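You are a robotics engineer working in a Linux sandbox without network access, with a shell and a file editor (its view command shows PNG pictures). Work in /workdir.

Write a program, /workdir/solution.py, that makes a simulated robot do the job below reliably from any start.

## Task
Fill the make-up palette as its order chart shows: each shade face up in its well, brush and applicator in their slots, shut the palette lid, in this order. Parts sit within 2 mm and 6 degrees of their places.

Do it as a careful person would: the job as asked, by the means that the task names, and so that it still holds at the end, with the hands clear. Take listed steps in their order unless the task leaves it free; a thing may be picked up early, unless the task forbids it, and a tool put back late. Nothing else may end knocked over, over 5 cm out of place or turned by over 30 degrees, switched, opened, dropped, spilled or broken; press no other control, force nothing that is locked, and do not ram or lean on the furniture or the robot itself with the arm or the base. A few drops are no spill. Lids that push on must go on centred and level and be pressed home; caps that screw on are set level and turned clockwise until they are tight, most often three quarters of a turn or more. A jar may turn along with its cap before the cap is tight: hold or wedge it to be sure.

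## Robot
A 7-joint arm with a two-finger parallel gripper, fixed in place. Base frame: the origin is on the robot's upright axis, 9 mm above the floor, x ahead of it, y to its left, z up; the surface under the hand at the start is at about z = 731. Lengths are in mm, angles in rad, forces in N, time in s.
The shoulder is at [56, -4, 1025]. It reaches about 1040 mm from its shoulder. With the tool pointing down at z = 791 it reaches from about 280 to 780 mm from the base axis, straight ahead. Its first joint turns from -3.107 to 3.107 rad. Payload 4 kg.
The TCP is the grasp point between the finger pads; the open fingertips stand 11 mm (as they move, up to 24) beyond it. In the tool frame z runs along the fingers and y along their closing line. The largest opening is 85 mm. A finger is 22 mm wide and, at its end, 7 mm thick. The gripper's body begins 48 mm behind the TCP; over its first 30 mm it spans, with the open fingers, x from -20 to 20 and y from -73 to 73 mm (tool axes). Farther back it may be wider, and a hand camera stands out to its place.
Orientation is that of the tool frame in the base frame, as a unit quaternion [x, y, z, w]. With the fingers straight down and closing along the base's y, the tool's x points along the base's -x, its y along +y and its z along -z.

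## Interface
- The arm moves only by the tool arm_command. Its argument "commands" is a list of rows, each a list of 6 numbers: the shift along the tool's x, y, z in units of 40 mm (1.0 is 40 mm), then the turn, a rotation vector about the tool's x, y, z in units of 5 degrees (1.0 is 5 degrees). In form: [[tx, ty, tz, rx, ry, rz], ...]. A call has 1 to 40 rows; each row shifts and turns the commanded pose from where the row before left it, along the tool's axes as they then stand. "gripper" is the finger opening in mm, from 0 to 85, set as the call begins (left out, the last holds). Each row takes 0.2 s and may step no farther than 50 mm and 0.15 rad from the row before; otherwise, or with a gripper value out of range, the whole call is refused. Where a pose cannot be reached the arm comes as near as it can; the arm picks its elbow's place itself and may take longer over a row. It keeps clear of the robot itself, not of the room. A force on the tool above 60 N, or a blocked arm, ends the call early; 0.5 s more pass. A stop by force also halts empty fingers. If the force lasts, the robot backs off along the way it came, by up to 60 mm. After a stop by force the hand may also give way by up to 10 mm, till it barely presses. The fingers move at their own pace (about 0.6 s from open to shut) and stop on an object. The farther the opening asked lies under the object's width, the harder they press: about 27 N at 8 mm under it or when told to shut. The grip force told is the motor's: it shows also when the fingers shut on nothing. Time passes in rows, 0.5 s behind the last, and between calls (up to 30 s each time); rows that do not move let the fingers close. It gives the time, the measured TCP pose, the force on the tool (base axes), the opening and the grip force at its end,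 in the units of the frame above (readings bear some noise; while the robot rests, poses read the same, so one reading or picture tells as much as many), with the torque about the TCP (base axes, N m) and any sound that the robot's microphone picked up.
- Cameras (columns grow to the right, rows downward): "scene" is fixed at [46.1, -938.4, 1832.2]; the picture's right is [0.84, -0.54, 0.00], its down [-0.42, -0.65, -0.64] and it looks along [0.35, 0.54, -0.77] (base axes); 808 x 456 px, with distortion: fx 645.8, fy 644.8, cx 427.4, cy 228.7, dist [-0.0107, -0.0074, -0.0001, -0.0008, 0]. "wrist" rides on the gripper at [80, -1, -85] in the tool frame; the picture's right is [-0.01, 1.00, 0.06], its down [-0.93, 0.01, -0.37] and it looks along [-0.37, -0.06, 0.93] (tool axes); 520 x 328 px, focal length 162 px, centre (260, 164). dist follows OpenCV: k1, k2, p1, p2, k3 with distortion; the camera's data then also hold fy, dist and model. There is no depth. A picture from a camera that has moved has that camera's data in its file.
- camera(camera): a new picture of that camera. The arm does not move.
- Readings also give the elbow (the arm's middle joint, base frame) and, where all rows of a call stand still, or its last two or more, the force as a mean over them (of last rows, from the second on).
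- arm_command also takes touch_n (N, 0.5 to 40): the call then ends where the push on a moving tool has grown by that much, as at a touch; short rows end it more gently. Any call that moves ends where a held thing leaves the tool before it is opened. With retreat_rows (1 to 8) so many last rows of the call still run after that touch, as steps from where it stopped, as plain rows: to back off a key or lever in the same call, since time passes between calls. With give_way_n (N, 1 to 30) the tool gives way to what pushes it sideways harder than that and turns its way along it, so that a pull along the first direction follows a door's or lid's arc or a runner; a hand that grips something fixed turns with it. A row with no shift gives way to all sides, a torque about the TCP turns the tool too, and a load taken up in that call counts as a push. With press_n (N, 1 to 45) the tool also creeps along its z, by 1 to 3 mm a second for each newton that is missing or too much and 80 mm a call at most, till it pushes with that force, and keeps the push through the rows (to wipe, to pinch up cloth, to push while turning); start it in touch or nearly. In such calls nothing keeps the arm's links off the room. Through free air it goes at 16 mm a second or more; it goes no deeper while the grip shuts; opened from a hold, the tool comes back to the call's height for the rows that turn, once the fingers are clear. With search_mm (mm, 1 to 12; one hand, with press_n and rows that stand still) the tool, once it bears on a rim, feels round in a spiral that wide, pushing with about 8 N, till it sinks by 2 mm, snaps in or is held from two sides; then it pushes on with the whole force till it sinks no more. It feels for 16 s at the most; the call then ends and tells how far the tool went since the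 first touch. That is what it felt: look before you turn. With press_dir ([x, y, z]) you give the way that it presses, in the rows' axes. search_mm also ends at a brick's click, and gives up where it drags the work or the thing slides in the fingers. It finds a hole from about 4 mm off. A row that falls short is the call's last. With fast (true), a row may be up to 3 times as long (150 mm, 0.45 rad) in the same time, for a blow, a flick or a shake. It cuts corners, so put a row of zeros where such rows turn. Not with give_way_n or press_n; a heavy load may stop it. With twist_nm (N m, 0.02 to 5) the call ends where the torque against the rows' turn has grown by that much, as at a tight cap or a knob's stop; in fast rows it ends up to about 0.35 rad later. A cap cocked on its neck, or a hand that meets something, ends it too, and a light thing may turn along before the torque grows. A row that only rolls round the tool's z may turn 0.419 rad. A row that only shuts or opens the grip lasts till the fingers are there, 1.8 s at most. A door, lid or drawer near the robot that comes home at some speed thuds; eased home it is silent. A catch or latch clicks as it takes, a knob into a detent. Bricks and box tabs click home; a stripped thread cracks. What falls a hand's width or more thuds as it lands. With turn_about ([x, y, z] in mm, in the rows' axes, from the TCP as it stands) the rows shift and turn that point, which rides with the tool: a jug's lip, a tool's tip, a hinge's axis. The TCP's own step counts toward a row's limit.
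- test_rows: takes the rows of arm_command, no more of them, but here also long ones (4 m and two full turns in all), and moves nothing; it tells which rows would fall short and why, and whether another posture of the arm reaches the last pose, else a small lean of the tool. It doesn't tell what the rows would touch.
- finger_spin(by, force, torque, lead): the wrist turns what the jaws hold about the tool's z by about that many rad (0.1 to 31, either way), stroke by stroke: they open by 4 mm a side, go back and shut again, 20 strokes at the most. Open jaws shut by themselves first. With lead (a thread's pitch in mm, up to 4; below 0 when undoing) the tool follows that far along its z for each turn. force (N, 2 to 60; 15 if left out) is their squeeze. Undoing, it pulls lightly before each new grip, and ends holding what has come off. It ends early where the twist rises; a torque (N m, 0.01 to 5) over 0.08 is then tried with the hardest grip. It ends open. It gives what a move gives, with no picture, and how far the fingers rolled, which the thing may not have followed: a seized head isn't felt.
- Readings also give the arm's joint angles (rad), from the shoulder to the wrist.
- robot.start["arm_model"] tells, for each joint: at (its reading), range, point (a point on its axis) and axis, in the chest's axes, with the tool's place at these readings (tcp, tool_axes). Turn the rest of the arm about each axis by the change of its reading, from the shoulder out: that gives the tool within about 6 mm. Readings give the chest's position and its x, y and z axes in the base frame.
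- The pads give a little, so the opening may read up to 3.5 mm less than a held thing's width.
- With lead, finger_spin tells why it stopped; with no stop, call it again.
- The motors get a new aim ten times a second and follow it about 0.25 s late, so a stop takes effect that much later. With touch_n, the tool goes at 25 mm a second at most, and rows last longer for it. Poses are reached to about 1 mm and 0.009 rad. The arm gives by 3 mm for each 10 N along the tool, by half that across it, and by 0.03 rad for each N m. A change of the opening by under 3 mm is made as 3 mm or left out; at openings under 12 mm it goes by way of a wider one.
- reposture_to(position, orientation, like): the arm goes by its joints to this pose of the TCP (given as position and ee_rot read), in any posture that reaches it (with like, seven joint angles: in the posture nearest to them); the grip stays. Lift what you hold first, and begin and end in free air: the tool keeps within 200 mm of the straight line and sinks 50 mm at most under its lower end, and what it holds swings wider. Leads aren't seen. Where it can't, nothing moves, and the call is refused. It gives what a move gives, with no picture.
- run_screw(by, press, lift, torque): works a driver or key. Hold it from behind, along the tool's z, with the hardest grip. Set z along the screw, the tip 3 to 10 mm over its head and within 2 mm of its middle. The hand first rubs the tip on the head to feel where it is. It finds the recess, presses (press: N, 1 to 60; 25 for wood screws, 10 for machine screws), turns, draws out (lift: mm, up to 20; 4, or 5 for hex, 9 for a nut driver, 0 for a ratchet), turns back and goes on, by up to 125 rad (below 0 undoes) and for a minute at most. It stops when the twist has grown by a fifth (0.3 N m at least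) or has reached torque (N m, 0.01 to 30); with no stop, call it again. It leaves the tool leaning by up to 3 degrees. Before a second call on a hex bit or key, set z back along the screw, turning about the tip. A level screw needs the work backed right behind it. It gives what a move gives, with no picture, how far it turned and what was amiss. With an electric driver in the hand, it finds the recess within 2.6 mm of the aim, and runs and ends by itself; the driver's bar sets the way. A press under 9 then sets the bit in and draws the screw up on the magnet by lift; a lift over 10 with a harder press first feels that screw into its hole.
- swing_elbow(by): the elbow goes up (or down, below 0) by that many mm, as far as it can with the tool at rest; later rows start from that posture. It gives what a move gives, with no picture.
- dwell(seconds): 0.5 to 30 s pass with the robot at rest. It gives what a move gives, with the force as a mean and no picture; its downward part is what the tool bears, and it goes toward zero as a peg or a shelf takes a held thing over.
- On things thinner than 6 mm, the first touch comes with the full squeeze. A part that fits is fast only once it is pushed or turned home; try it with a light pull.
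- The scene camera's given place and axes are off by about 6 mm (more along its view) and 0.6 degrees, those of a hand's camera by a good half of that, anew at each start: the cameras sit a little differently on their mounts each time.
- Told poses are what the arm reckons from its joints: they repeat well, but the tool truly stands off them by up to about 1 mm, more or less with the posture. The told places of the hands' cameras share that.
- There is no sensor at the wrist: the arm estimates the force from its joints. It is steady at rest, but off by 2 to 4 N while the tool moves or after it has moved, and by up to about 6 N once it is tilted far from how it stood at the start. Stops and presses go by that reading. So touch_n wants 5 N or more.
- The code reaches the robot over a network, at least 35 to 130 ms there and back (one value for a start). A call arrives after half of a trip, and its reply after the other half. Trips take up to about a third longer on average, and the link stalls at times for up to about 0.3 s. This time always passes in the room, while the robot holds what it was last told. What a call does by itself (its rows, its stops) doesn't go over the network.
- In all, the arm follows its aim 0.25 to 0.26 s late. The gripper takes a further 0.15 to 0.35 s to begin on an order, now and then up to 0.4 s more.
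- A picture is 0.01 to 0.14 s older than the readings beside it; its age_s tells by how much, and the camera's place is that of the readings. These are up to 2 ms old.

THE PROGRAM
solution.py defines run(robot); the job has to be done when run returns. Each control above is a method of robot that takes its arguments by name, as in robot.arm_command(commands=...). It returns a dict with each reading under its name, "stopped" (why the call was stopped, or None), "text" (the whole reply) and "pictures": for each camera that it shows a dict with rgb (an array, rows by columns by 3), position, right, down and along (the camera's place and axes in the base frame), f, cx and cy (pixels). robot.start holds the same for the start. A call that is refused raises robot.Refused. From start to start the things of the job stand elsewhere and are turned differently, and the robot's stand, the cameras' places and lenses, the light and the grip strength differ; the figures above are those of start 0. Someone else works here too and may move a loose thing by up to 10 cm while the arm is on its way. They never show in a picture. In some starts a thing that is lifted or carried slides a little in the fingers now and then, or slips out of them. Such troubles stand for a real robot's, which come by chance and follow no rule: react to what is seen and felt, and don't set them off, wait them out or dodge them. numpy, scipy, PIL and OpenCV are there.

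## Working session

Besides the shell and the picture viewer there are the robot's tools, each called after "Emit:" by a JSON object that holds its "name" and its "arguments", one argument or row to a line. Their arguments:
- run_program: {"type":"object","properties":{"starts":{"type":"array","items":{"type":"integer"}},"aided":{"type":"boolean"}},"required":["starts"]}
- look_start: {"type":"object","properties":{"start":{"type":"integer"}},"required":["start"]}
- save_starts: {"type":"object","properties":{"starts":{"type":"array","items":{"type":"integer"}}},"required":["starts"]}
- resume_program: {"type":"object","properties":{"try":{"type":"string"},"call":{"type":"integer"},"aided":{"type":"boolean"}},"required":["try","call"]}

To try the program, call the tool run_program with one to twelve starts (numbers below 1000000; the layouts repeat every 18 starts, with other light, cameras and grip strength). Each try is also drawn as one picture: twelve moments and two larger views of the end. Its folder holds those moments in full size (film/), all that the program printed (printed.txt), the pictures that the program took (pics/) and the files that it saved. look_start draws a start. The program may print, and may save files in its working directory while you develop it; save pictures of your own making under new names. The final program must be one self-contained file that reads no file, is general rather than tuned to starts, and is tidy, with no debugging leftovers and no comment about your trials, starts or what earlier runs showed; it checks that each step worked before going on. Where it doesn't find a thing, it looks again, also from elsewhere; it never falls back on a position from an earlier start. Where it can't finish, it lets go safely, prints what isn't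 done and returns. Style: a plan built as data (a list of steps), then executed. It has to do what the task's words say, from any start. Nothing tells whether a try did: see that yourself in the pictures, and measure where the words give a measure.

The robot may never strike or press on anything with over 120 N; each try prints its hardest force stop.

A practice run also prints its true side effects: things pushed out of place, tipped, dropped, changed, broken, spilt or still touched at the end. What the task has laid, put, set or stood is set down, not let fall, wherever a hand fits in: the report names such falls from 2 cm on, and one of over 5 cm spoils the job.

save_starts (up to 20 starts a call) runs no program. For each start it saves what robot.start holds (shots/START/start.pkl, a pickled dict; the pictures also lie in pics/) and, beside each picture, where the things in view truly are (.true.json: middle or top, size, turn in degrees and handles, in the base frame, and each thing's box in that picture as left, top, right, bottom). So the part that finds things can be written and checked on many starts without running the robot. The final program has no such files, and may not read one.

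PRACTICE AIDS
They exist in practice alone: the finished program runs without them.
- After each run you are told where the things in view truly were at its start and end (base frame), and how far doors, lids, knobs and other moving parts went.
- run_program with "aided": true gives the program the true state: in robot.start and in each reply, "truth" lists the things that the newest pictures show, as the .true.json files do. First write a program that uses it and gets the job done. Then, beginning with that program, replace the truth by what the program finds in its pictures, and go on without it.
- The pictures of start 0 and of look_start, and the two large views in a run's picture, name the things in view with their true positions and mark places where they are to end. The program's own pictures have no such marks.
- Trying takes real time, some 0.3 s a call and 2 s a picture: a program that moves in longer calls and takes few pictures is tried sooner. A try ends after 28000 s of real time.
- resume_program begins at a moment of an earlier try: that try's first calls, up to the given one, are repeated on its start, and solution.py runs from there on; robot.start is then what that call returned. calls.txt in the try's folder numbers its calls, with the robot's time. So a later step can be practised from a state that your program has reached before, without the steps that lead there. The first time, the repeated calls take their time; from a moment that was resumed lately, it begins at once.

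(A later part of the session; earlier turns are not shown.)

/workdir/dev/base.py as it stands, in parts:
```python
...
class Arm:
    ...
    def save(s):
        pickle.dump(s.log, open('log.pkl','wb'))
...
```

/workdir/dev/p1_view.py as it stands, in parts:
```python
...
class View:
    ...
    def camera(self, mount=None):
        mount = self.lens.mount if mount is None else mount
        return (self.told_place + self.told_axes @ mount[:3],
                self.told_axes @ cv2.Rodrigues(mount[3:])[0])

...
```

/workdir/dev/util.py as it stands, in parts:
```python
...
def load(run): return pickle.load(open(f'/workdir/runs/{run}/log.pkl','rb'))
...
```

```bash
cd /workdir && sed -n 1180,1726p solution.py | head -c 29500
```

```text
            self.arm.go(shifted(self.arm.aim, 150 * UP))
        raise Trouble("the palette is not to be seen")

    def read_chart(self):
        for left, tilt in ((-90, 30), (90, 30), (0, 40), (-170, 35), (170, 35)):
            self.views.append(self.look_from(40, left, 240, 0, tilt))
            self.chart = find_chart(self.views, self.palette)
            self.order = self.chart and read_order(self.views, self.chart)
            if self.order is not None and left >= 0:
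                return
        raise Trouble("the order chart cannot be read")

    def take_stock(self):
        """Find the parts, the lid's angle, what stands in the way and where there is free table."""
        palette = self.palette
        lid = find_lid(self.views, palette, 60 * DEG, 130 * DEG) or 108 * DEG
        grid = Grid((230, -720), (930, 740), 2.0)
        parts = find_parts(self.views, grid, palette, self.chart, self.order)
        self.room = Room(self.views, palette, self.chart, lid,
                         [part for part in parts if part.doubt < 10])
        self.parts = [part for part in parts if self.in_the_clear(part)]
        sure = [part for part in self.parts
                if part.doubt < 11 or part is self.best(part.well, self.parts)]
        points, lab = top_view(self.views, grid, palette)
        fixed = np.all([part.gap(points, palette.scale) > 10 for part in sure]
                       + [palette.jig_gap(points) > -10, ~is_bare(lab)], axis=0)
        self.fixtures = cKDTree(grid.xy[fixed])
        known = [part.centre for part in sure] + list(palette.point(box_outline(100, 140)[0]))
        spots = Grid((300, -600), (750, 600), 20.0).points(palette.table).reshape(-1, 3)
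        self.spots = spots[Delaunay(np.array(known)[:, :2]).find_simplex(spots[:, :2]) >= 0]

    def feel_palette(self):
        """Touch the case's rim, and calibrate again, so that sight and touch agree on heights."""
        self.open_lid()
        arm, seen = self.arm, self.palette
        self.travel(pose(seen.point([-20, -87, 0]) + (fingertip(0) + 14) * UP, seen.yaw), 0)
        touched = arm.feel_down(22)
        felt = replace(seen, centre=at_height(seen.centre, arm.at[2] - fingertip(0)))
        self.rise()
        if not touched or abs(felt.table - seen.table) > 6:
            raise Trouble("the palette is not felt where it was seen")
        self.palette, _, _ = fit_palette(self.close_views, felt, self.empty, (4, 2.5, 1.5), 10)
        self.room.palette = self.palette

    # ---- moving about

    def travel(self, goal, opening=None):
        if not self.try_travel(goal, opening):
            raise Trouble("there is no clear way for the hand")

    def try_travel(self, goal, opening=None):
        """Go to a pose round all that is in the way; with an `opening`, the hand is empty."""
        arm, laden = self.arm, opening is None
        route = [goal] if self.room is None else find_route(
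            arm, self.room, goal, arm.width if laden else opening, laden)
        if route is None:
            return False
        if not laden and abs(opening - arm.width) > 1:
            arm.grip(opening)
        arm.go(*route, step=25.0 if laden else 40.0, turn=0.1 if laden else 0.14)
        return True

    def rise(self, height=HOVER):
        self.arm.go(shifted(self.arm.aim, height * UP), step=12.0)

    # ---- finding a part

    def best(self, well, parts):
        return min((part for part in parts if part.well == well),
                   key=lambda part: part.doubt, default=None)

    def in_the_clear(self, part):
        return self.room.things_gap(at_height(part.centre, self.palette.table + 20)) > 0

    def take_note(self, view, centre, reach):
        """Bring the list of parts up to date with what a view shows around a place."""
        grid = Grid(centre - reach - 30, centre + reach + 30, 1.5 if reach < 200 else 2.0)
        seen = find_parts([view], grid, self.palette, self.chart, self.order)

        def shown(part):
            outline = part.point(part_outline(part.kind, 3.0)[0], self.palette.scale)
            return np.abs(part.centre - centre)[:2].max() < reach and view.sees(outline).all()

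        seen = [part for part in seen if shown(part) and self.in_the_clear(part)]
        self.parts = seen + [part for part in self.parts if not shown(part)]
        return seen

    def look_at(self, point, swing):
        """A view of a place on the table, from as close as there is room for, or None."""
        for (back, height, tilt), turn in itertools.product(CLOSE_LOOKS, (swing, 0)):
            yaw = self.arm.bearing(point) + turn
            goal = pose(at_height(point - back * heading(yaw), self.palette.table + height),
                        yaw, tilt * DEG)
            if (self.arm.reaches(goal) and self.room.clearance(goal, 85) > 15
                    and self.try_travel(goal, min(self.arm.width, 50))):
                self.arm.grip(85)
                return self.arm.look()
        return None

    def leads(self, well):
        """Places where a part may be: where it last was, then wherever it shows from higher up."""
        stations, known = SURVEY + SECOND_SURVEY, self.best(well, self.parts)
        if known:
            yield known.centre
            span = np.clip(np.linalg.norm(known.centre[:2]) - 40, 400, 620)
            stations = ((self.arm.bearing(known.centre) / DEG, span, 5),) + stations
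        for view in self.survey(stations):
            seen = self.take_note(view, view.on_level(view.centre, self.palette.centre[2]), 300)
            yield from (part.centre for part in seen if part.well == well)

    def inspect(self, well, place, swing):
        """Follow up a lead. Gives the well's part, or None, and a close view of it."""
        for _ in range(3):
            view = self.look_at(place, swing)
            part = view and self.best(well, self.take_note(view, place, 130))
            if not part:
                break
            if np.linalg.norm(part.centre - place) < 45:
                fitted, agree = fit_part([view], part, self.palette.scale,
                                         (4, 4, 0.1, 0.2, 0.01, 0.01), (3, 2))
                if agree > 0.4:
                    part.centre, part.yaw = fitted.centre, fitted.yaw
                return part, view
            place = part.centre
        return None, None

    def locate(self, well):
        """The part for a well, and a new close view of it. A faint likeness is believed only
        where nothing better turns up."""
        faint = []
        for place, swing in zip(self.leads(well), itertools.cycle((0, 45 * DEG, -45 * DEG))):
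            part, view = self.inspect(well, place, swing)
            if part and part.doubt < 17:
                return part, view
            if part:
                faint.append(part)
        for lead in sorted(faint, key=lambda part: part.doubt):
            part, view = self.inspect(well, lead.centre, 0)
            if part:
                return part, view
        raise Trouble("the part is not to be seen")

    # ---- handling a part

    def obstacles_near(self, part, view):
        """Points of the flat things that the fingers should not come down on."""
        palette = self.palette
        others = [other for other in self.parts
                  if other is not part and other.well not in self.filled]
        others += [Part(WELLS[i][0], palette.seat(i), palette.yaw) for i in self.filled]
        points = [other.point(part_outline(other.kind, grow)[0], palette.scale)
                  for other in others for grow in (0, -3)]
        cells, lab = top_view([view], Grid(part.centre - 99, part.centre + 99, 1.5), palette)
        # Away from what the survey showed, a dim patch is the hand's own shadow.
        shadow = np.where(self.fixtures.query(cells[..., :2])[0] < 12, 15, 26)
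        points.append(cells[~is_bare(lab, shadow) & (palette.case_gap(cells) > 0)])
        if palette.case_gap(part.centre) > 0:
            points.append(palette.point(box_outline(*CASE_HALF, spacing=1.0)[0]))
        return np.vstack(points)

    def hover_over(self, options):
        """Bring the open hand over the first grasp that it can get to. Gives that, or None."""
        for grasp in itertools.islice(options, 12):
            if self.try_travel(shifted(grasp.pose, HOVER * UP), grasp.opening):
                return grasp
        return None

    def drag_out(self, part, clutter):
        """Slide a part that no grasp can get at to a better place, under a light fingertip."""
        arm = self.arm
        for start, pull in itertools.islice(drags(arm, self.room, part, clutter), 12):
            if self.try_travel(shifted(start, HOVER * UP), 0):
                arm.feel_down(HOVER + 6, step=2.5)
                if arm.at[2] > start[2] - 3:
                    pressed = shifted(arm.aim, -2 * UP)
                    arm.move(pressed, shifted(pressed, pull), step=4.0, touch_n=25)
                    part.centre = part.centre + pull
                self.rise()
                return
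        raise Trouble("the hand has no room at the part")

    def hemmed_in(self, well):
        """Whether a seated neighbour leaves no room for a finger beside this well."""
        kind, a, b = WELLS[well]
        along, across = np.divide(FINGER_ROOM, self.palette.scale)
        return any(abs(a - a2) < (along + PART_SIZE[kind2][0]) / 2
                   and abs(b - b2) < across + (PART_SIZE[kind][1] + PART_SIZE[kind2][1]) / 2
                   for kind2, a2, b2 in (WELLS[i] for i in self.filled - {well}))

    def lean_back(self, part):
        """A tool on its edge has rolled off the nearest thing, so it is leaned towards that."""
        beside = self.fixtures.data[self.fixtures.query(part.centre[:2], 50)[1]].mean(0)
        return np.copysign(45 * DEG, turned(part.centre - at_height(beside, 0), -part.yaw)[1])

    def pick(self, part, grasp):
        """Feel for the surface beside the part, then grip at a known height over it and lift."""
        arm = self.arm
        _, width, height = self.palette.size(part.kind)
        self.missed.append(grasp)
        if not arm.feel_down(HOVER + 8, step=2.5):
            raise Trouble("there is no table under the fingers")
        floor, raised = arm.at[2] - fingertip(grasp.opening), arm.at[2] - grasp.pose[2] > 2.5
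        if raised and len(self.missed) == 1:
            raise Trouble("a finger came down on something beside the part")
        square = grasp.square and not raised and self.lid_is_open()
        overlap = 3.0 if self.hemmed_in(part.well) else 0.57 * height

        def close(across, tips):
            arm.go(shifted(arm.aim, (floor + tips + fingertip(across) - arm.aim[2]) * UP))
            arm.grip(max(across - SQUEEZE, 0))
            return -3.5 < arm.width - across < 2.5

        self.grasp = replace(grasp, square=square)
        caught = close(grasp.width, height - overlap if square else 0.5)
        if part.kind == "tool" and 2 < arm.width < (width + height) / 2:
            self.grasp = replace(grasp, width=height, square=False)
            arm.grip(grasp.opening)
            sunk = WELL_DEPTH if self.palette.case_gap(part.centre) < 0 else 0
            caught = close(height, width - 3.5 - sunk)
        if not caught:
            arm.grip(grasp.opening)
            raise Trouble("the fingers did not close on the part")
        self.held, self.hang, self.missed = part, arm.at[2] - floor, []
        self.lead = (part.centre - arm.at[:3]) @ heading(arm.at[3])
        self.rise()

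    def let_go(self, margin):
        """Open the fingers, and note that the part is now between them."""
        arm = self.arm
        arm.grip(max(arm.width, self.grasp.width) + margin)
        tips = arm.at[:3] + fingertip(arm.width) * tool_axes(arm.at)[:, 2]
        self.held.centre = at_height(tips, self.palette.part_top(self.held.kind, tips))
        self.held = None

    def set_aside(self):
        """Set the held part down on free table, from where it can be taken squarely.
        A tool that stood on its edge is leaned over, so that it ends up flat."""
        arm, room, palette, grasp = self.arm, self.room, self.palette, self.grasp
        gaps = np.min([self.fixtures.query(self.spots[:, :2])[0], palette.jig_gap(self.spots)]
                      + [part.gap(self.spots, palette.scale)
                         for part in self.parts if part is not self.held], axis=0)
        way = sum(np.linalg.norm(self.spots - end, axis=1) for end in (arm.aim[:3], palette.centre))
        worn = sum(np.linalg.norm(self.spots - spot, axis=1) < 45 for spot in self.used_spots)
        cost = way / 40 + 12 * worn - gaps.clip(max=65)
        tilt, on_edge = grasp.pose[4], grasp.width < palette.size("tool")[1] - 1
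        lean = self.leans[self.held.well] * np.cos(grasp.twist) if on_edge and tilt == 0 else 0.0
        for spot, sense in itertools.product(self.spots[np.argsort(cost)[:80]],
                                             (arm.easy_way, -arm.easy_way)):
            twist = wrap(grasp.twist - sense) + sense
            yaw = arm.bearing(spot) + twist / 2 + arm.easy_way * abs(twist) / 8
            down, again = (behind_tips(pose(spot + 4 * UP, *angles), grasp.width)
                           for angles in ((yaw, tilt, lean), (yaw - twist,)))
            if (all(has_room(arm, room, p, grasp.opening, 15) for p in (down, again))
                    and (palette.local(spot)[0] < 0 or abs(palette.local(spot)[1]) > 190)
                    and self.try_travel(shifted(down, HOVER * UP))):
                arm.feel_down(HOVER + 12, step=2.5)
                self.used_spots.append(spot)
                self.let_go(3.3 if lean else 9)
                arm.go(shifted(arm.aim, -15 * tool_axes(arm.aim)[:, 2]), step=4.0)
                self.rise()
                return
        raise Trouble("there is no free table to set the part down on")

    def refit_palette(self, views):
        """The case has play in its jig, so its place is measured again for every part."""
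        palette, agree, count = fit_palette(views, self.palette, self.empty, (4, 2.5, 1.5), 3)
        if agree > 0.5 and count > 30:
            self.palette = self.room.palette = palette

    def insert(self, well):
        """Line the held part up with its well by sight, lower it in and let go."""
        arm, part, scale = self.arm, self.held, self.palette.scale
        rim, depth = self.palette.centre[2], WELL_DEPTH * scale
        height = self.palette.size(part.kind)[2]
        tips = 0.4 + (height - depth if self.hemmed_in(well) else 0)
        low, high = rim + max(self.hang - depth, fingertip(arm.width) + tips), rim + self.hang + 15
        self.travel(pose(at_height(self.palette.seat(well), high), self.palette.yaw))
        for _ in range(2):
            view = arm.look()
            self.refit_palette([view])
            top = arm.at[:3] + self.lead * heading(arm.at[3]) + (height - self.hang) * UP
            lead = self.lead + slide_in_jaws(view, Part(part.kind, top, arm.at[3]), scale)
            place = self.palette.seat(well) - lead * heading(self.palette.yaw) + self.trim
            yaw = arm.aim[3] + self.palette.yaw - arm.at[3]
            arm.go(pose(at_height(place, high - 7), yaw), step=4.0)
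            if self.feel_into_well(low):
                self.let_go(3.3)
                # The pads may cling to the part, so they open wider once over its neighbours.
                self.rise(self.palette.seat(well)[2] + fingertip(arm.width) + 2.5 - arm.aim[2])
                arm.grip(arm.width + 7)
                self.rise()
                return
            self.rise(high - arm.aim[2])
        raise Trouble("the part does not go into its well")

    def feel_into_well(self, low):
        """Sink to `low`. If the part is held up, feel round for the well and trim the aim."""
        arm, middle = self.arm, self.arm.aim
        deep_enough = low + max(0.8, 0.45 * (self.palette.centre[2] + self.hang - low))
        low -= max(arm.at[2] - middle[2], 0)
        arm.feel_down(middle[2] - low, step=1.5)
        if arm.at[2] < deep_enough:
            return True
        for nudge in turned(NUDGES, middle[3]):
            for _ in range(3):
                before = arm.at[2]
                deeper = at_height(middle[:3] + nudge, max(low, before - 1.8))
                arm.go(pose(deeper, middle[3]), step=0.8)
                if arm.at[2] < deep_enough:
                    self.trim = np.clip(self.trim + 0.4 * nudge, -1.5, 1.5)
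                    return True
                if arm.at[2] > before - 1:
                    break
        return False

    def feel_seat(self, well):
        """Whether a light touch finds a part's top as low as it is in its well."""
        top = pose(self.palette.seat(well) + fingertip(0) * UP, self.palette.yaw)
        self.travel(shifted(top, 14 * UP), 0)
        self.arm.feel_down(17, step=1.5)
        proud = self.arm.at[2] - top[2]
        self.rise()
        return abs(proud) < 1.4

    def check_seats(self, wells):
        """Look at these wells from two sides, and feel where the look leaves a doubt.
        Those whose part sits flat in them count as filled."""
        self.open_lid()
        left = np.mean([WELLS[i][2] for i in wells]) / 2
        views = [self.look_from(22, left + side, 70) for side in (-40, 40)]
        self.filled |= set(wells)
        self.refit_palette(views)
        palette = self.palette
        for well in wells:
            kind = WELLS[well][0]
            seat = Part(kind, palette.seat(well), palette.yaw)
            rise, lean = (0.05, 0.002) if kind == "tool" else (2, 0.15)
            seen, agree = fit_part(views, seat, palette.scale, (3, 3, rise, 0.1, lean, lean))
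            proud = seen.point(part_outline(kind)[0], palette.scale)[:, 2].max() - seat.centre[2]
            colours = mosaic(views, seat.point(colour_spots(kind), palette.scale))[0]
            shades = shade(np.median(colours, axis=1))
            unlike = np.linalg.norm(self.order[well] - shades, axis=-1).max()
            there = (agree > 0.3 and unlike < 12
                     and np.linalg.norm((seen.centre - seat.centre)[:2]) < 4)
            plain = (kind != "tool" and unlike < 6.5 and -1.5 < proud < 2.5
                     and np.hypot(seen.pitch, seen.bank) < 4 * DEG)
            if not (there and (plain or self.feel_seat(well))):
                self.filled.discard(well)

    def recover(self):
        """Get back to an empty hand in free air, whatever went wrong."""
        arm = self.arm
        if self.room and arm.aim[2] < self.palette.table + 62:
            arm.move(shifted(arm.aim, (self.palette.table + 62 - arm.aim[2]) * UP), step=12.0)
        arm.renew_aim()
        if self.held and arm.width < self.grasp.width - 3.5:
            self.let_go(9)
        if self.held:
            try:
                self.set_aside()
            except Trouble:
                if self.held:
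                    down = shifted(arm.aim, (self.palette.table - arm.aim[2]) * UP)
                    arm.move(down, step=4.0, touch_n=6)
                    self.let_go(9)
                    arm.move(shifted(arm.aim, 45 * UP), step=12.0)

    def take(self, well):
        """Get a square hold of a well's part. One that is hard to get at is first moved to free
        table, with the lid swung out of the way if need be. False if the part is in its well."""
        for attempt in range(5):
            part, view = self.locate(well)
            self.leans.setdefault(well, self.lean_back(part))
            self.arm.renew_aim()
            if np.linalg.norm((part.centre - self.palette.seat(well))[:2]) < 4:
                self.check_seats([well])
                if well in self.filled:
                    return False
            clutter = self.obstacles_near(part, view)
            grasp = self.hover_over(grasps(self.arm, self.room, part, clutter, self.missed,
                                           detour=2 + 3 * attempt))
            if grasp:
                self.pick(part, grasp)
                if self.grasp.square:
                    self.used_spots = []
                    return True
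                self.set_aside()
                self.open_lid()
            elif self.lid_is_open() and self.palette.hinge_gap(part.centre) < 250:
                self.swing_lid(LID_AJAR)
            else:
                self.drag_out(part, clutter)
        raise Trouble("the part cannot be taken squarely")

    def fill(self, well):
        if self.take(well):
            self.insert(well)
            self.check_seats([well])
        if well not in self.filled:
            raise Trouble("the part does not sit in its well")

    def check_all(self, *kinds):
        """Look over all the wells of these kinds, and put right what has come out."""
        wells = [i for i, well in enumerate(WELLS) if well[0] in kinds]
        self.check_seats(wells)
        for well in wells:
            if well not in self.filled:
                self.fill(well)

    # ---- the lid

    def lid_is_open(self):
        return self.room.lid > 107 * DEG

    def open_lid(self):
        for _ in range(3):
            if self.lid_is_open():
                return
            self.swing_lid(121 * DEG)
        raise Trouble("the lid does not stay open")

    def measure_lid(self):
        """Look down on the lid's clasp from two or three places."""
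        room, views = self.room, []
        expected, room.lid = room.lid, max(room.lid, LID_AJAR)
        over = lid_pose(self.arm, self.palette, room.lid)
        for back in (0, 45, 90):
            self.travel(shifted(over, 70 * UP - back * heading(self.palette.yaw)), LID_JAWS)
            views.append(self.arm.look())
            angle = back and find_lid(views, self.palette, expected - 12 * DEG, expected + 20 * DEG)
            if angle:
                break
        angle = angle or find_lid(views, self.palette, 0.0, 130 * DEG)
        if angle is None and expected > LID_DOWN:
            raise Trouble("the lid's clasp is not to be seen")
        room.lid = expected if angle is None else max(angle, 0.0)

    def swing_lid(self, angle):
        """Lead the lid's edge round to an angle, loosely between the fingers."""
        arm, room = self.arm, self.room
        self.measure_lid()
        if room.lid < LID_DOWN:
            return
        angles = np.linspace(room.lid, angle, int(abs(angle - room.lid) / (3 * DEG)) + 2)
        arc = np.array([lid_pose(arm, self.palette, a, hook=7) for a in angles])
        astride = lid_pose(arm, self.palette, room.lid)
        self.travel(shifted(astride, -40 * tool_axes(astride)[:, 2]), LID_JAWS)
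        if arm.move(astride, step=4.0, touch_n=7):
            arm.move(*arc, touch_n=25)
            room.lid = angles[np.linalg.norm((arc - arm.at)[:, :3], axis=1).argmin()]
        if room.lid < LID_DOWN:
            arm.go(shifted(arm.aim, turned([-14, 0, 1], self.palette.yaw)), step=1.5)
            self.rise(110)
        else:
            arm.go(shifted(arm.aim, -45 * tool_axes(arm.aim)[:, 2]), step=8.0)
        self.measure_lid()

    def lower_lid(self):
        """Ease the lid down until it rests on its catch."""
        if self.room.lid > LID_DOWN:
            self.swing_lid(10 * DEG)
        if self.room.lid > LID_DOWN:
            raise Trouble("the lid did not come down")

    def latch_lid(self):
        """Press on the lid behind its clasp, harder each time, until a touch finds it down."""
        self.lower_lid()
        arm, palette = self.arm, self.palette
        shut = pose(palette.point([-52, 0, LID_THICKNESS]) + fingertip(0) * UP, palette.yaw)
        height = 25 + LID_LENGTH * np.tan(self.room.lid)
        self.travel(shifted(shut, height * UP), 0)
        arm.feel_down(height + 5, step=1.5)
        if arm.at[2] < shut[2] - 2.5:
            self.room.lid = LID_AJAR
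            self.rise()
            raise Trouble("the lid is not felt on the case")
        for force in (14, 26, 36, 45):
            arm.press(force)
            arm.feel_down(arm.aim[2] - shut[2] + 5, step=1.5)
            if arm.at[2] < shut[2] + 1.5:
                return
        raise Trouble("the lid's catch does not take")

    def stand_clear(self):
        self.arm.go(shifted(self.arm.aim, 160 * UP))


def describe(well):
    kind, a, b = WELLS[well]
    row = "hinge-side" if a > 0 else "front" if a < 0 else "middle"
    if kind == "round":
        return f"fill the {row} {'left' if b > 30 else 'right' if b < 0 else 'centre'} round well"
    return f"fill the {row} {'tool slot' if kind == 'tool' else 'oblong well'}"


@dataclass
class Step:
    name: str
    method: object
    arguments: tuple = ()
    tries: int = 3
    vital: bool = True      # if not, a later step takes up what this one leaves undone


def make_plan():
    def fills(*kinds):
        return [Step(describe(i), Job.fill, (i,), tries=8, vital=False)
                for i, well in enumerate(WELLS) if well[0] in kinds]

    return [Step("free the wrist", Job.free_wrist),
            Step("find the palette", Job.find_palette),
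            Step("read the order chart", Job.read_chart),
            Step("find the parts", Job.take_stock),
            Step("feel the palette's height", Job.feel_palette),
            *fills("oblong", "round"),
            Step("have all shades in their wells", Job.check_all, ("oblong", "round"), tries=8),
            *fills("tool"),
            Step("have all parts in their places", Job.check_all, tuple(PART_SIZE), tries=8),
            Step("lower the lid", Job.lower_lid),
            Step("press the lid shut", Job.latch_lid),
            Step("move the hand clear", Job.stand_clear)]


def carry_out(job, step, faults):
    """Try a step until it has worked. Gives what went wrong last if it never has."""
    for _ in range(step.tries):
        try:
            step.method(job, *step.arguments)
            return None
        except faults as fault:
            reason = str(fault)
            print(f"Setback in step '{step.name}': {reason}")
        with suppress(*faults):
            job.recover()
    return reason


def run(robot):
    job, plan = Job(robot), make_plan()
    for number, step in enumerate(plan):
        reason = carry_out(job, step, (Trouble, robot.Refused))
        if reason and step.vital:
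            undone = [describe(well) for well in job.empty]
            undone += [later.name for later in plan[number:] if later.vital]
            print(f"Could not {step.name}: {reason}.\nNot done: {'; '.join(undone)}.")
            return
    print("The palette is filled and shut.")
```

```bash
cd /workdir && cat dev/sheet.py dev/pic.py dev/devlog.py dev/log.sh; ls runs/035_start720025/pics | head -6; cat runs/035_start720025/pics/$(ls runs/035_start720025/pics | grep json | sed -n 5p) | head -c 700; python - <<'E'
import json,glob
for f in sorted(glob.glob('/workdir/runs/035_start720025/pics/*.json'))[:90]:
    if 'true' in f: continue
    d=json.load(open(f)); print(f.split('/')[-1], [round(v) for v in d['position']], end=' | ')
E
```

```text
import sys
from PIL import Image, ImageDraw
items=[a.split(':') for a in sys.argv[1:]]
W,H=520,328; n=len(items); C=3
im=Image.new('RGB',(W*C,H*((n+C-1)//C)))
for k,(r,i) in enumerate(items):
    p=Image.open(f'/workdir/runs/{r}/pics/{int(i):03d}_wrist.png').convert('RGB')
    ImageDraw.Draw(p).text((4,4),f'{r} {i}',fill=(255,0,0))
    im.paste(p,(k%C*W,k//C*H))
im.save('/tmp/sheet.png')
from data import *
# pic.py run:n[:well] ...  zoomed crops round a part
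ims=[]; cache={}
for a in sys.argv[1:]:
    run,n,w=a.split(':'); n=int(n)
    if run not in cache: cache[run]=replay(run)
    V,S,TT=cache[run]
    if ',' in w: c=np.r_[[float(x) for x in w.split(',')],S[n]['palette'][0][2]-8]
    else: c=np.array(next(T[NAMES[int(w)]]['centre'] for T in TT[n::-1] if NAMES[int(w)] in T))
    ims.append(zoom(V[n],c,100,90,3))
show('a',grid(ims,min(4,len(ims))))


import pickle as _pickle, traceback as _tb
np.set_printoptions(precision=2, suppress=True, linewidth=200)
_run = run
class _Robot:
    def __init__(s, r):
        s.r = r; s.start = r.start; s.Refused = r.Refused; s.log = [r.start]; s.last = r.start; s.n = 0; s.f = open('dev.txt', 'w')
        s.truth = {t['name']: t for t in r.start.get('truth', [])}
    def __getattr__(s, name):
        def call(**kw):
            try:
                d = getattr(s.r, name)(**kw)
            except s.r.Refused as e:
                note('REFUSED', name, str(e)[:200]); raise
            s.n += 1
            s.truth.update({t['name']: t for t in d.get('truth', [])})
            if name == 'camera':
                d['at'] = s.last; _snap(len(s.log)); s.log.append(d); note('   #%d picture %d' % (s.n, len(s.log) - 1))
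            elif 'position' in d:
                s.last = d
                extra = {k: v for k, v in d.items() if k not in s.start and not k.startswith(('joints allow', 'mean force', 'stopped in'))}
                note('   #%d' % s.n, name[:4], len(kw.get('commands', [])), {k: round(v, 1) for k, v in kw.items() if np.isscalar(v)}, 't', d['clock'], d['position'], 'w', d['width'], 'F', d['ft_force'], 'q7', round(d['joint angles'][6], 1), (d['stopped'] or '')[8:50], 'SHORT' if 'out of reach' in d['text'] else '', extra or '')
            return d
        return call
def note(*a):
    print(*a, file=_R.f, flush=True)
def true(name):
    return _R.truth.get(name)
def run(robot):
    global _R
    _R = _Robot(robot)
    try:
        _run(_R)
    except Exception:
        print(_tb.format_exc()); note(_tb.format_exc())
    finally:
        _pickle.dump(_R.log, open('log.pkl', 'wb'))
        if _J: _pickle.dump(_STATE, open('state.pkl', 'wb'))
NAMES=['pink blusher','brown bronzer']+[n+' eyeshadow' for n in 'cream pink teal orange purple black gold red brown'.split()]+['eye brush','sponge applicator']
def true(name):
    t = _R.truth.get(name)
    return t and 'TRUE %s' % [t.get(k) for k in (('now',) if 'now' in t else ('centre', 'yaw', 'tilt'))]

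_J = []; _STATE = {}
_init = Job.__init__
def _jinit(self, robot):
    _init(self, robot); _J.append(self)
Job.__init__ = _jinit
def _snap(n):
    if _J:
        j = _J[0]; p = j.palette
        _STATE[n] = dict(mount=j.arm.lens.mount.copy(), tint=j.arm.lens.tint.copy(), palette=p and (p.centre.copy(), p.yaw, p.scale), hang=j.hang, filled=set(j.filled), order=j.order, held=j.held and j.held.well, chart=j.chart and (j.chart.centre, j.chart.yaw, j.chart.slope, j.chart.scale), aim=j.arm.aim.copy())
Part.__repr__ = lambda p: 'P(%s %s y%.1f w%d d%.1f p%.1f b%.1f)' % (p.kind, p.centre.round(1), p.yaw / DEG, p.well, p.doubt, p.pitch / DEG, p.bank / DEG)
Palette.__repr__ = lambda p: 'Pal(%s y%.2f s%.3f)' % (p.centre.round(1), p.yaw / DEG, p.scale)
Grasp.__repr__ = lambda g: 'G(%s %s w%.1f o%.0f tw%.0f %s)' % (g.pose[:3].round(1), (g.pose[3:] / DEG).round(), g.width, g.opening, g.twist / DEG, bool(g.square))
def note(*a):
    print(*[round(float(x), 2) if isinstance(x, (float, np.floating)) else x for x in a], file=_R.f, flush=True)

_plan = make_plan
def make_plan():
    p = _plan()
    return p if ONLY is None else p[:5] + [s for w in ONLY for s in p if s.arguments == (w,)] + (p[-3:] if 'lid' in ONLY else [])

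_hover = Job.hover_over; _dragged = set()
def _jhover(self, options):
    w = len(self.filled)
    if ONLY and 'drag' in ONLY and w not in _dragged:
        return None
    return _hover(self, options)
_drag = Job.drag_out
def _jdrag(self, part, clutter):
    _dragged.add(len(self.filled)); _drag(self, part, clutter)
Job.hover_over = _jhover; Job.drag_out = _jdrag
#!/bin/bash
# log.sh run [from-pattern] [n]: notes without the call lines
awk -v p="${2:-STEP feel}" '$0~p{f=1} f' /workdir/runs/$1/dev.txt | grep -v '^   #\|^route' | head -${3:-80} | cut -c1-220
000_scene.json
000_scene.png
000_wrist.json
000_wrist.png
004_wrist.json
004_wrist.png
{"position": [412.0, 379.5, 1076.5], "right": [-0.7056, 0.7069, 0.0494], "down": [0.5319, 0.4822, 0.6962], "along": [0.4682, 0.5175, -0.7162], "f": 188.8, "cx": 260.0, "cy": 164.0, "age_s": 0.031}000_scene.json [265, -703, 1847] | 000_wrist.json [362, 319, 1134] | 004_wrist.json [337, 8, 1101] | 006_wrist.json [233, 245, 1101] | 009_wrist.json [412, 380, 1076] | 011_wrist.json [541, 142, 1076] | 014_wrist.json [545, -128, 1078] | 016_wrist.json [420, -368, 1078] | 018_wrist.json [243, -232, 1102] | 021_wrist.json [507, 70, 1036] | 023_wrist.json [521, 137, 966] | 026_wrist.json [505, -12, 967] | 028_wrist.json [449, 68, 923] | 030_wrist.json [490, 66, 910] | 033_wrist.json [510, -23, 1019] | 035_wrist.json [515, 158, 1018] | 037_wrist.json [509, 68, 999] | 046_wrist.json [642, 96, 958] | 053_wrist.json [664, 17, 1006] | 055_wrist.json [618, 18, 1006] | 063_wrist.json [553, 18, 1005] | 065_wrist.json [508, 20, 1005] | 069_wrist.json [642, 96, 959] | 089_wrist.json [570, 19, 1013] | 092_wrist.json [526, 20, 1012] | 099_wrist.json [669, 16, 1002] | 1001_wrist.json [471, 78, 874] | 1010_wrist.json [524, 31, 901] | 1012_wrist.json [527,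 112, 901] | 1014_wrist.json [524, 24, 902] | 1016_wrist.json [527, 105, 901] | 1018_wrist.json [338, 7, 1100] | 101_wrist.json [624, 18, 1002] | 1020_wrist.json [234, 244, 1101] | 1022_wrist.json [411, 379, 1076] | 1024_wrist.json [541, 141, 1077] | 1026_wrist.json [544, -128, 1077] | 1028_wrist.json [420, -369, 1077] | 1030_wrist.json [244, -234, 1101] | 1032_wrist.json [231, -387, 1094] | 1034_wrist.json [401, -205, 1094] | 1036_wrist.json [472, 8, 1093] | 1038_wrist.json [395, 218, 1092] | 1040_wrist.json [220, 395, 1093] | 1043_wrist.json [524, 25, 902] | 1045_wrist.json [526, 105, 901] | 1047_wrist.json [338, 8, 1102] | 1049_wrist.json [233, 244, 1101] | 1051_wrist.json [410, 380, 1078] | 1054_wrist.json [541, 142, 1077] | 1056_wrist.json [544, -128, 1078] | 1058_wrist.json [419, -368, 1078] | 105_wrist.json [534, 227, 947] | 1060_wrist.json [243, -232, 1102] | 1062_wrist.json [230, -386, 1094] | 1064_wrist.json [400, -204, 1094] | 1066_wrist.json [471, 7, 1094] | 1068_wrist.json [394, 219, 1093] | 1070_wrist.json [220, 395, 1093] | 1073_wrist.json [524, 26, 901] | 1075_wrist.json [526, 105, 901] | 1077_wrist.json [337, 6, 1101] | 1079_wrist.json [234, 244, 1101] | 1081_wrist.json [410, 379, 1078] | 1083_wrist.json [541, 142, 1077] | 1085_wrist.json [544, -128, 1078] | 1087_wrist.json [421, -368, 1078] | 1089_wrist.json [244, -232, 1101] | 1091_wrist.json [231, -386, 1095] | 1093_wrist.json [402, -205, 1094] | 1095_wrist.json [471, 8, 1093] | 1097_wrist.json [395, 219, 1094] | 1099_wrist.json [220, 395, 1093] | 1102_wrist.json [524, 25, 901] | 1104_wrist.json [526, 105, 901] | 1106_wrist.json [337, 7, 1101] | 1109_wrist.json [234, 244, 1102] | 1111_wrist.json [411, 380, 1077] | 1113_wrist.json [541, 142, 1077] | 1115_wrist.json [543, -129, 1077] | 1117_wrist.json [420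, -368, 1078] | 1119_wrist.json [243, -232, 1101] | 1121_wrist.json [231, -386, 1094] | 1123_wrist.json [400, -206, 1094] | 1125_wrist.json [470, 8, 1094] | 1127_wrist.json [395, 219, 1094] | 1129_wrist.json [221, 394, 1093] | 1132_wrist.json [524, 25, 901] | 1134_wrist.json [526, 105, 901] | 1136_wrist.json [337, 8, 1101] | 
```

```bash
cd /workdir && python - <<'E'
import json,glob
fs=sorted((int(f.split('/')[-1].split('_')[0]),f) for f in glob.glob('/workdir/runs/035_start720025/pics/*wrist.json'))
for n,f in fs:
    if 190<n<380:
        d=json.load(open(f)); print(n, [round(v) for v in d['position']], end=' | ')
E
```

```text
194 [536, 110, 873] | 204 [523, 51, 901] | 206 [525, 131, 900] | 211 [299, 174, 946] | 222 [504, 112, 872] | 232 [524, 51, 900] | 234 [525, 131, 900] | 238 [393, -22, 946] | 249 [470, 114, 873] | 259 [524, 51, 901] | 261 [526, 131, 902] | 266 [688, 198, 978] | 285 [536, 227, 947] | 295 [534, 46, 874] | 305 [523, 16, 901] | 307 [525, 96, 901] | 312 [636, -124, 947] | 324 [501, 46, 875] | 334 [522, 16, 901] | 336 [524, 96, 901] | 341 [535, 41, 947] | 343 [452, 40, 1093] | 345 [337, 7, 1101] | 347 [233, 244, 1101] | 349 [412, 379, 1076] | 351 [540, 143, 1077] | 353 [544, -128, 1077] | 356 [420, -368, 1078] | 358 [244, -232, 1102] | 360 [231, -386, 1094] | 362 [402, -204, 1094] | 364 [471, 7, 1093] | 366 [395, 219, 1093] | 368 [220, 395, 1093] | 371 [338, 6, 1101] | 374 [233, 244, 1101] | 376 [411, 379, 1077] | 378 [540, 143, 1077] | 
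```

```bash
cd /workdir && python - <<'E'
from PIL import Image, ImageDraw
r='035_start720025'
ids=[307,312,324,334,336,341]
im=Image.new('RGB',(3*600,2*500))
for k,i in enumerate(ids):
    p=Image.open(f'/workdir/runs/{r}/pics/{i:03d}_wrist.png').convert('RGB').crop((110,40,410,290)).resize((600,500),Image.LANCZOS)
    ImageDraw.Draw(p).text((4,4),str(i),fill=(255,0,0))
    im.paste(p,(k%3*600,k//3*500))
im.save('/tmp/sheet.png')
E
sed -n 255,300p runs/035_start720025/calls.txt | tr '\n' '|'
```

```text
255 371.0 s arm_command|256 371.8 s arm_command|257 373.2 s arm_command|258 375.8 s arm_command|259 375.8 s camera|260 377.0 s arm_command|261 379.2 s arm_command|262 380.4 s arm_command|263 381.3 s arm_command|264 382.5 s arm_command|265 383.9 s arm_command|266 385.2 s arm_command|267 386.2 s arm_command|268 386.3 s camera|269 387.6 s arm_command|270 387.7 s camera|271 389.2 s arm_command|272 390.0 s arm_command|273 393.3 s arm_command|274 394.7 s arm_command|275 394.8 s camera|276 395.7 s reposture_to|277 397.1 s arm_command|278 397.9 s arm_command|279 399.3 s arm_command|280 402.8 s arm_command|281 403.7 s arm_command|282 404.9 s arm_command|283 405.7 s arm_command|284 407.0 s arm_command|285 410.1 s arm_command|286 410.1 s camera|287 411.3 s arm_command|288 413.5 s arm_command|289 414.7 s arm_command|290 415.7 s arm_command|291 416.8 s arm_command|292 418.2 s arm_command|293 419.6 s arm_command|294 420.5 s arm_command|295 420.6 s camera|296 421.9 s arm_command|297 422.0 s camera|298 422.9 s reposture_to|299 424.3 s arm_command|300 425.4 s arm_command|
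```

View /tmp/sheet.png

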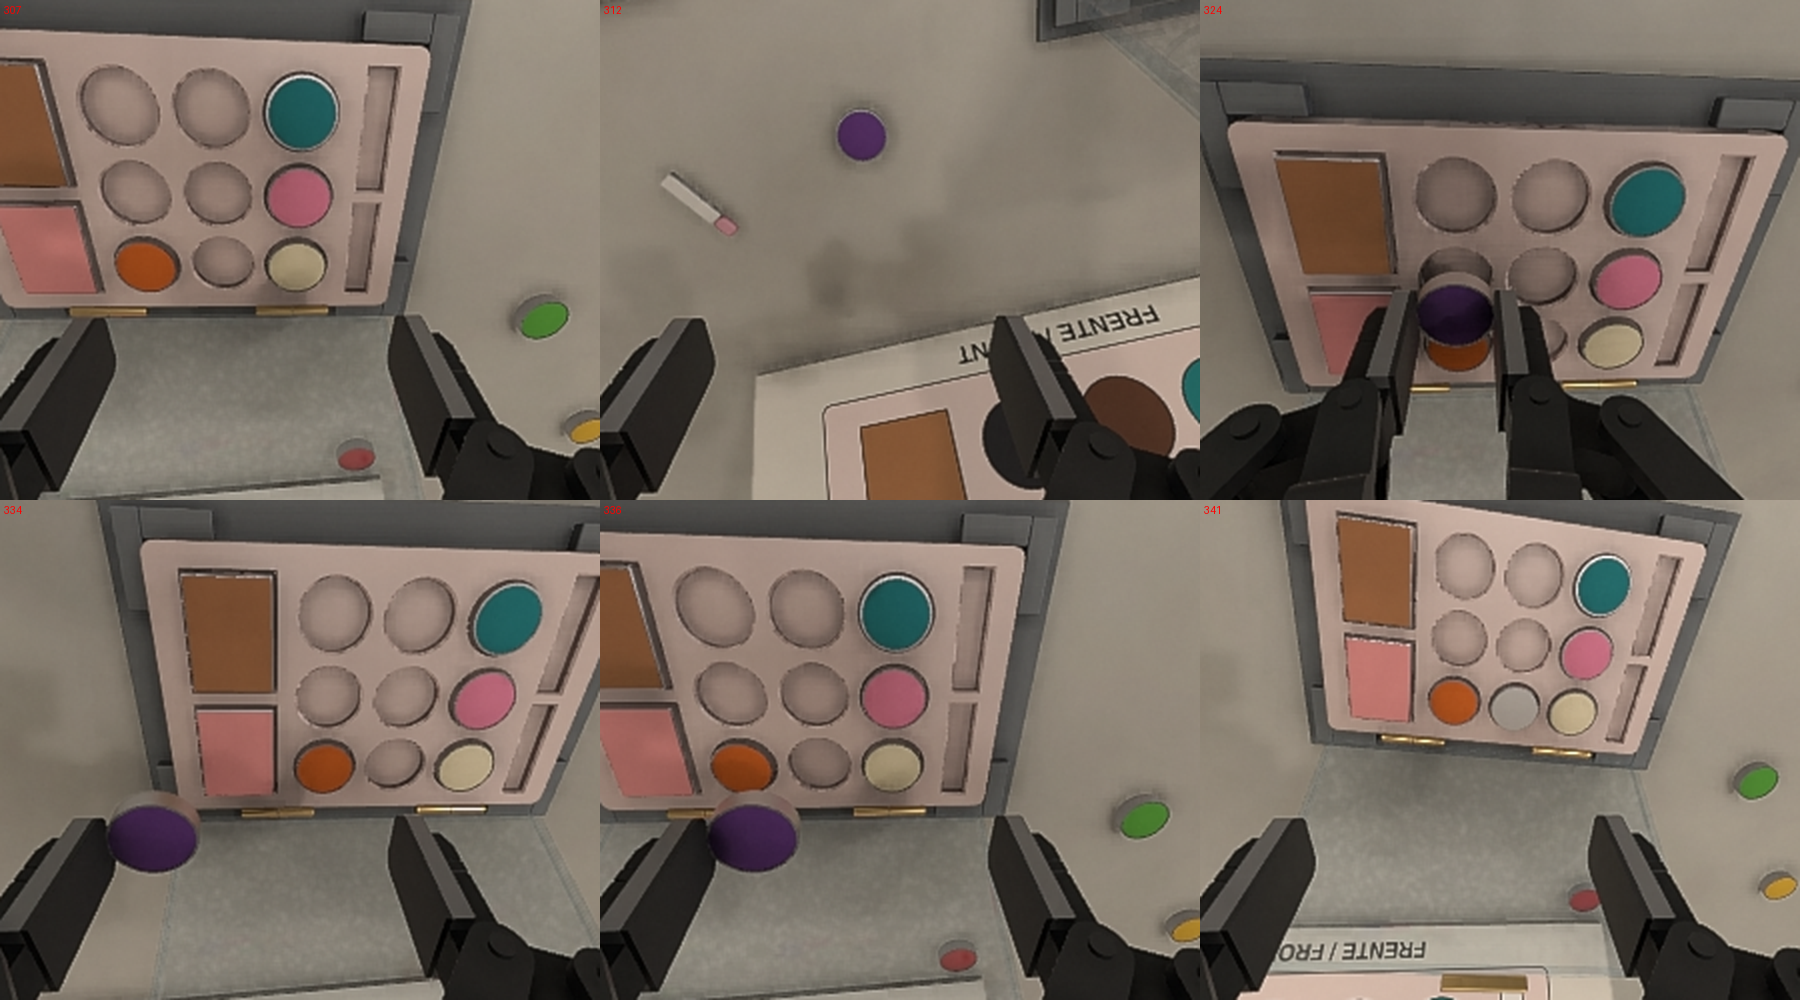

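```bash
cd /workdir && grep -l . runs/*start233/printed.txt | xargs tail -n 5; cat > solution.py <<'E'
import pickle
def run(robot):
    log=[robot.start]
    def show(tag,r):
        c=robot.camera(camera='wrist'); c['at']=r; log.append(c)
        t=[t for t in c.get('truth',[]) if t['name'].startswith('purple')]
        print(tag,r['clock'],r['position'],r['width'],r['ft_force'],[{k:v for k,v in x.items() if k in('centre','tilt','size')} for x in t])
    r=robot.start; show('start',r)
    Z=[[0.]*6]
    r=robot.arm_command(commands=Z,gripper=29.7); show('open',r)
    r=robot.arm_command(commands=[[0,0,-2.1/40,0,0,0]]+Z); show('up2',r)
    r=robot.arm_command(commands=Z,gripper=36.7); show('wider',r)
    r=robot.arm_command(commands=[[0,0,-12/40,0,0,0]]+Z); show('up14',r)
    for k in range(8):
        r=robot.dwell(seconds=1); show('rest',r)
    pickle.dump(log,open('log.pkl','wb'))
E
```

```text
==> runs/025_start233/printed.txt <==
Setback in step 'fill the hinge-side centre round well': the part does not sit in its well
Setback in step 'fill the hinge-side centre round well': a finger came down on something beside the part
The palette is filled and shut.

==> runs/026_start233/printed.txt <==
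The palette is filled and shut.

==> runs/027_start233/printed.txt <==
elbow: [427.0, 64.0, 1220.1]
joints allow a turn about the tool's z of: [3.84, -2.793]
chest position: [0.0, -0.2, 1024.8]
chest axes: [[1.0, 0.0, 0.0], [0.0, 1.0, 0.0], [0.0, 0.0, 1.0]]
cam None None None None None [('gold', [646.0, -122.0, 759.0], 0), ('crea', [648.0, -89.0, 755.0], 0), ('oran', [642.0, -154.0, 755.0], 0), ('pale', [611.0, -130.0, 751.0], 0)]

==> runs/028_start233/printed.txt <==
elbow: [427.0, 64.0, 1220.1]
joints allow a turn about the tool's z of: [3.84, -2.793]
chest position: [0.0, -0.2, 1024.8]
chest axes: [[1.0, 0.0, 0.0], [0.0, 1.0, 0.0], [0.0, 0.0, 1.0]]
cam None None None None None [('gold', [646.0, -122.0, 758.0], 0), ('crea', [648.0, -89.0, 755.0], 0), ('oran', [642.0, -154.0, 755.0], 0), ('pale', [611.0, -130.0, 751.0], 0)]

==> runs/029_start233/printed.txt <==
cam None None None None None [('gold', [646.0, -123.0, 766.0], 0)]
up 415.0 [644.5, -122.4, 815.5] 30.0 [0.3, -0.4, -0.7] None [('gold', [646.0, -122.0, 791.0], 0)]
cam None None None None None [('gold', [646.0, -123.0, 791.0], 0)]
g 417.0 [644.8, -122.3, 815.6] 84.8 [-1.9, -0.6, -0.5] None [('gold', [612.0, -130.0, 761.0], 165)]
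cam None None None None None [('gold', [612.0, -130.0, 761.0], 165)]

==> runs/030_start233/printed.txt <==
g [644.6, -121.9, 785.2] 33.3 0.1 [-1.4, 0.3, 0.9] None [([644.0, -122.0, 755.0], 0)]
g [644.6, -122.0, 785.2] 37.2 0.0 [-1.4, 0.3, 0.9] None [([644.0, -122.0, 755.0], 0)]
g [644.6, -121.9, 785.2] 41.2 0.1 [-1.4, 0.3, 0.9] None [([644.0, -122.0, 755.0], 0)]
g [644.6, -121.9, 785.2] 46.5 0.2 [-1.4, 0.3, 0.9] None [([644.0, -122.0, 755.0], 0)]
g [644.6, -121.9, 785.2] 60.5 0.0 [-1.3, 0.3, 0.9] None [([644.0, -122.0, 755.0], 0)]

==> runs/031_start233/printed.txt <==
Setback in step 'fill the hinge-side left round well': the fingers did not close on the part
The palette is filled and shut.
```

Emit:
{"name": "resume_program", "arguments": {
  "try": "035_start720025",
  "call": 288,
  "aided": true
}}

```text
start 720025: the program ran to its end; ended at 431 s after 25 calls; force stops 0; side effects: the hand isn't clear of pal bronzer; picture: runs/036_start720025/film.png
truly, at the start (base frame, mm): cream eyeshadow middle [427.0, 49.0, 739.0], turned -83.0 degrees; gold eyeshadow middle [761.0, 306.0, 739.0], turned -86.0 degrees; orange eyeshadow middle [783.0, 219.0, 739.0], turned -83.0 degrees; pink eyeshadow middle [342.0, 195.0, 739.0], turned -83.0 degrees; red eyeshadow middle [781.0, 146.0, 739.0], turned 59.0 degrees; purple eyeshadow middle [680.0, -142.0, 739.0], turned -161.0 degrees; teal eyeshadow middle [439.0, -33.0, 739.0], turned -126.0 degrees; brown eyeshadow middle [553.0, -183.0, 739.0], turned 60.0 degrees; black eyeshadow middle [608.0, 356.0, 739.0], turned 144.0 degrees; pink blusher middle [730.0, 103.0, 739.0], turned -128.0 degrees; brown bronzer middle [751.0, -114.0, 739.0], turned -168.0 degrees; eye brush middle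 [447.0, -156.0, 738.0], turned -131.0 degrees; sponge applicator middle [700.0, -240.0, 738.0], turned -60.0 degrees; palette lid middle [674.0, 56.0, 800.0], turned to 116.6 degrees (shut 0.0, open 125.0); green eyeshadow middle [661.0, 240.0, 739.0], turned -71.0 degrees; palette case middle [584.0, 58.0, 744.0], turned -91.0 degrees
truly, at the end (base frame, mm): cream eyeshadow middle [617.0, 100.0, 749.0], turned -84.0 degrees; gold eyeshadow middle [761.0, 306.0, 739.0], turned -86.0 degrees; orange eyeshadow middle [615.0, 35.0, 749.0], turned -74.0 degrees; pink eyeshadow middle [584.0, 101.0, 749.0], turned -100.0 degrees; red eyeshadow middle [781.0, 146.0, 739.0], turned 59.0 degrees; purple eyeshadow middle [583.0, 36.0, 749.0], turned -146.0 degrees; teal eyeshadow middle [551.0, 102.0, 749.0], turned -128.0 degrees; brown eyeshadow middle [553.0, -183.0, 739.0], turned 60.0 degrees; pink blusher middle [607.0, -4.0, 749.0], turned -91.0 degrees; brown bronzer middle [556.0, -3.0, 749.0], turned 89.0 degrees; eye brush middle [447.0, -156.0, 738.0], turned -131.0 degrees; sponge applicator middle [700.0, -240.0, 738.0], turned -60.0 degrees; palette lid middle [668.0, 55.0, 803.0], turned to 111.0 degrees (shut 0.0, open 125.0); palette case middle [583.0, 57.0, 744.0], turned -91.0 degrees; blue eyeshadow middle [586.0, -132.0, 739.0], turned -71.0 degrees; green eyeshadow middle [661.0, 240.0, 739.0], turned -71.0 degrees
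truly, parts that move: palette lid turns from 0 (shut) to 125 (open) degrees: 116.6 at the start, 70.3 to 116.7 on the way, 111 at the end
start 413.5 [582.8, 37.5, 777.3] 26.5 [1.0, 0.4, 1.8] [{'centre': [583.0, 38.0, 752.0], 'size': [26.0, 26.0, 8.0], 'tilt': 1}]
open 414.8 [582.6, 37.6, 776.5] 29.5 [1.4, 0.3, 1.5] [{'centre': [582.0, 35.0, 751.0], 'size': [26.0, 26.0, 8.0], 'tilt': 1}]
up2 415.8 [582.6, 37.5, 778.8] 29.5 [-0.4, -0.1, 1.3] [{'centre': [582.0, 35.0, 752.0], 'size': [26.0, 26.0, 8.0], 'tilt': 4}]
wider 416.9 [582.6, 37.5, 778.7] 36.8 [-0.5, 0.1, 1.3] [{'centre': [582.0, 31.0, 753.0], 'size': [26.0, 26.0, 8.0], 'tilt': 3}]
up14 417.9 [582.3, 37.4, 790.9] 36.8 [-1.0, -0.2, 0.6] [{'centre': [581.0, 31.0, 765.0], 'size': [26.0, 26.0, 8.0], 'tilt': 4}]
rest 419.5 [582.3, 37.5, 790.8] 36.8 [-1.0, -0.2, 0.5] [{'centre': [581.0, 31.0, 765.0], 'size': [26.0, 26.0, 8.0], 'tilt': 6}]
rest 421.2 [582.3, 37.5, 790.8] 36.8 [-0.9, -0.2, 0.6] [{'centre': [581.0, 31.0, 765.0], 'size': [26.0, 26.0, 8.0], 'tilt': 6}]
rest 422.8 [582.3, 37.5, 790.8] 36.8 [-1.0, -0.3, 0.6] [{'centre': [581.0, 31.0, 765.0], 'size': [26.0, 26.0, 8.0], 'tilt': 7}]
rest 424.5 [582.3, 37.5, 790.8] 36.8 [-0.9, -0.2, 0.5] [{'centre': [581.0, 31.0, 765.0], 'size': [26.0, 26.0, 8.0], 'tilt': 7}]
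rest 426.1 [582.3, 37.5, 790.8] 36.8 [-1.1, -0.3, 0.7] [{'centre': [583.0, 36.0, 749.0], 'size': [26.0, 26.0, 8.0], 'tilt': 0}]
rest 427.8 [582.3, 37.5, 790.8] 36.8 [-1.0, -0.2, 0.6] [{'centre': [583.0, 36.0, 749.0], 'size': [26.0, 26.0, 8.0], 'tilt': 0}]
rest 429.4 [582.3, 37.5, 790.8] 36.8 [-1.0, -0.1, 0.6] [{'centre': [583.0, 36.0, 749.0], 'size': [26.0, 26.0, 8.0], 'tilt': 0}]
rest 431.1 [582.3, 37.5, 790.8] 36.8 [-1.0, -0.2, 0.6] [{'centre': [583.0, 36.0, 749.0], 'size': [26.0, 26.0, 8.0], 'tilt': 0}]
```

```bash
cd /workdir && cat > solution.py <<'E'
def run(robot):
    def show(tag,r):
        c=robot.camera(camera='wrist')
        t=[t for t in c.get('truth',[]) if t['name'].startswith(('purple','pink bl','brown br'))]
        print(tag,r['clock'],r['position'],r['width'],r['ft_force'],[(x['centre'],x['tilt']) for x in t])
    r=robot.start; show('start',r)
    Z=[[0.]*6]
    r=robot.arm_command(commands=Z,gripper=29.7); show('open',r)
    r=robot.arm_command(commands=Z,gripper=33); show('wider',r)
    r=robot.arm_command(commands=Z,gripper=37); show('wider',r)
    r=robot.arm_command(commands=[[0,0,-8/40,0,0,0]]+Z); show('up8',r)
E
```

```text
(no output)
```

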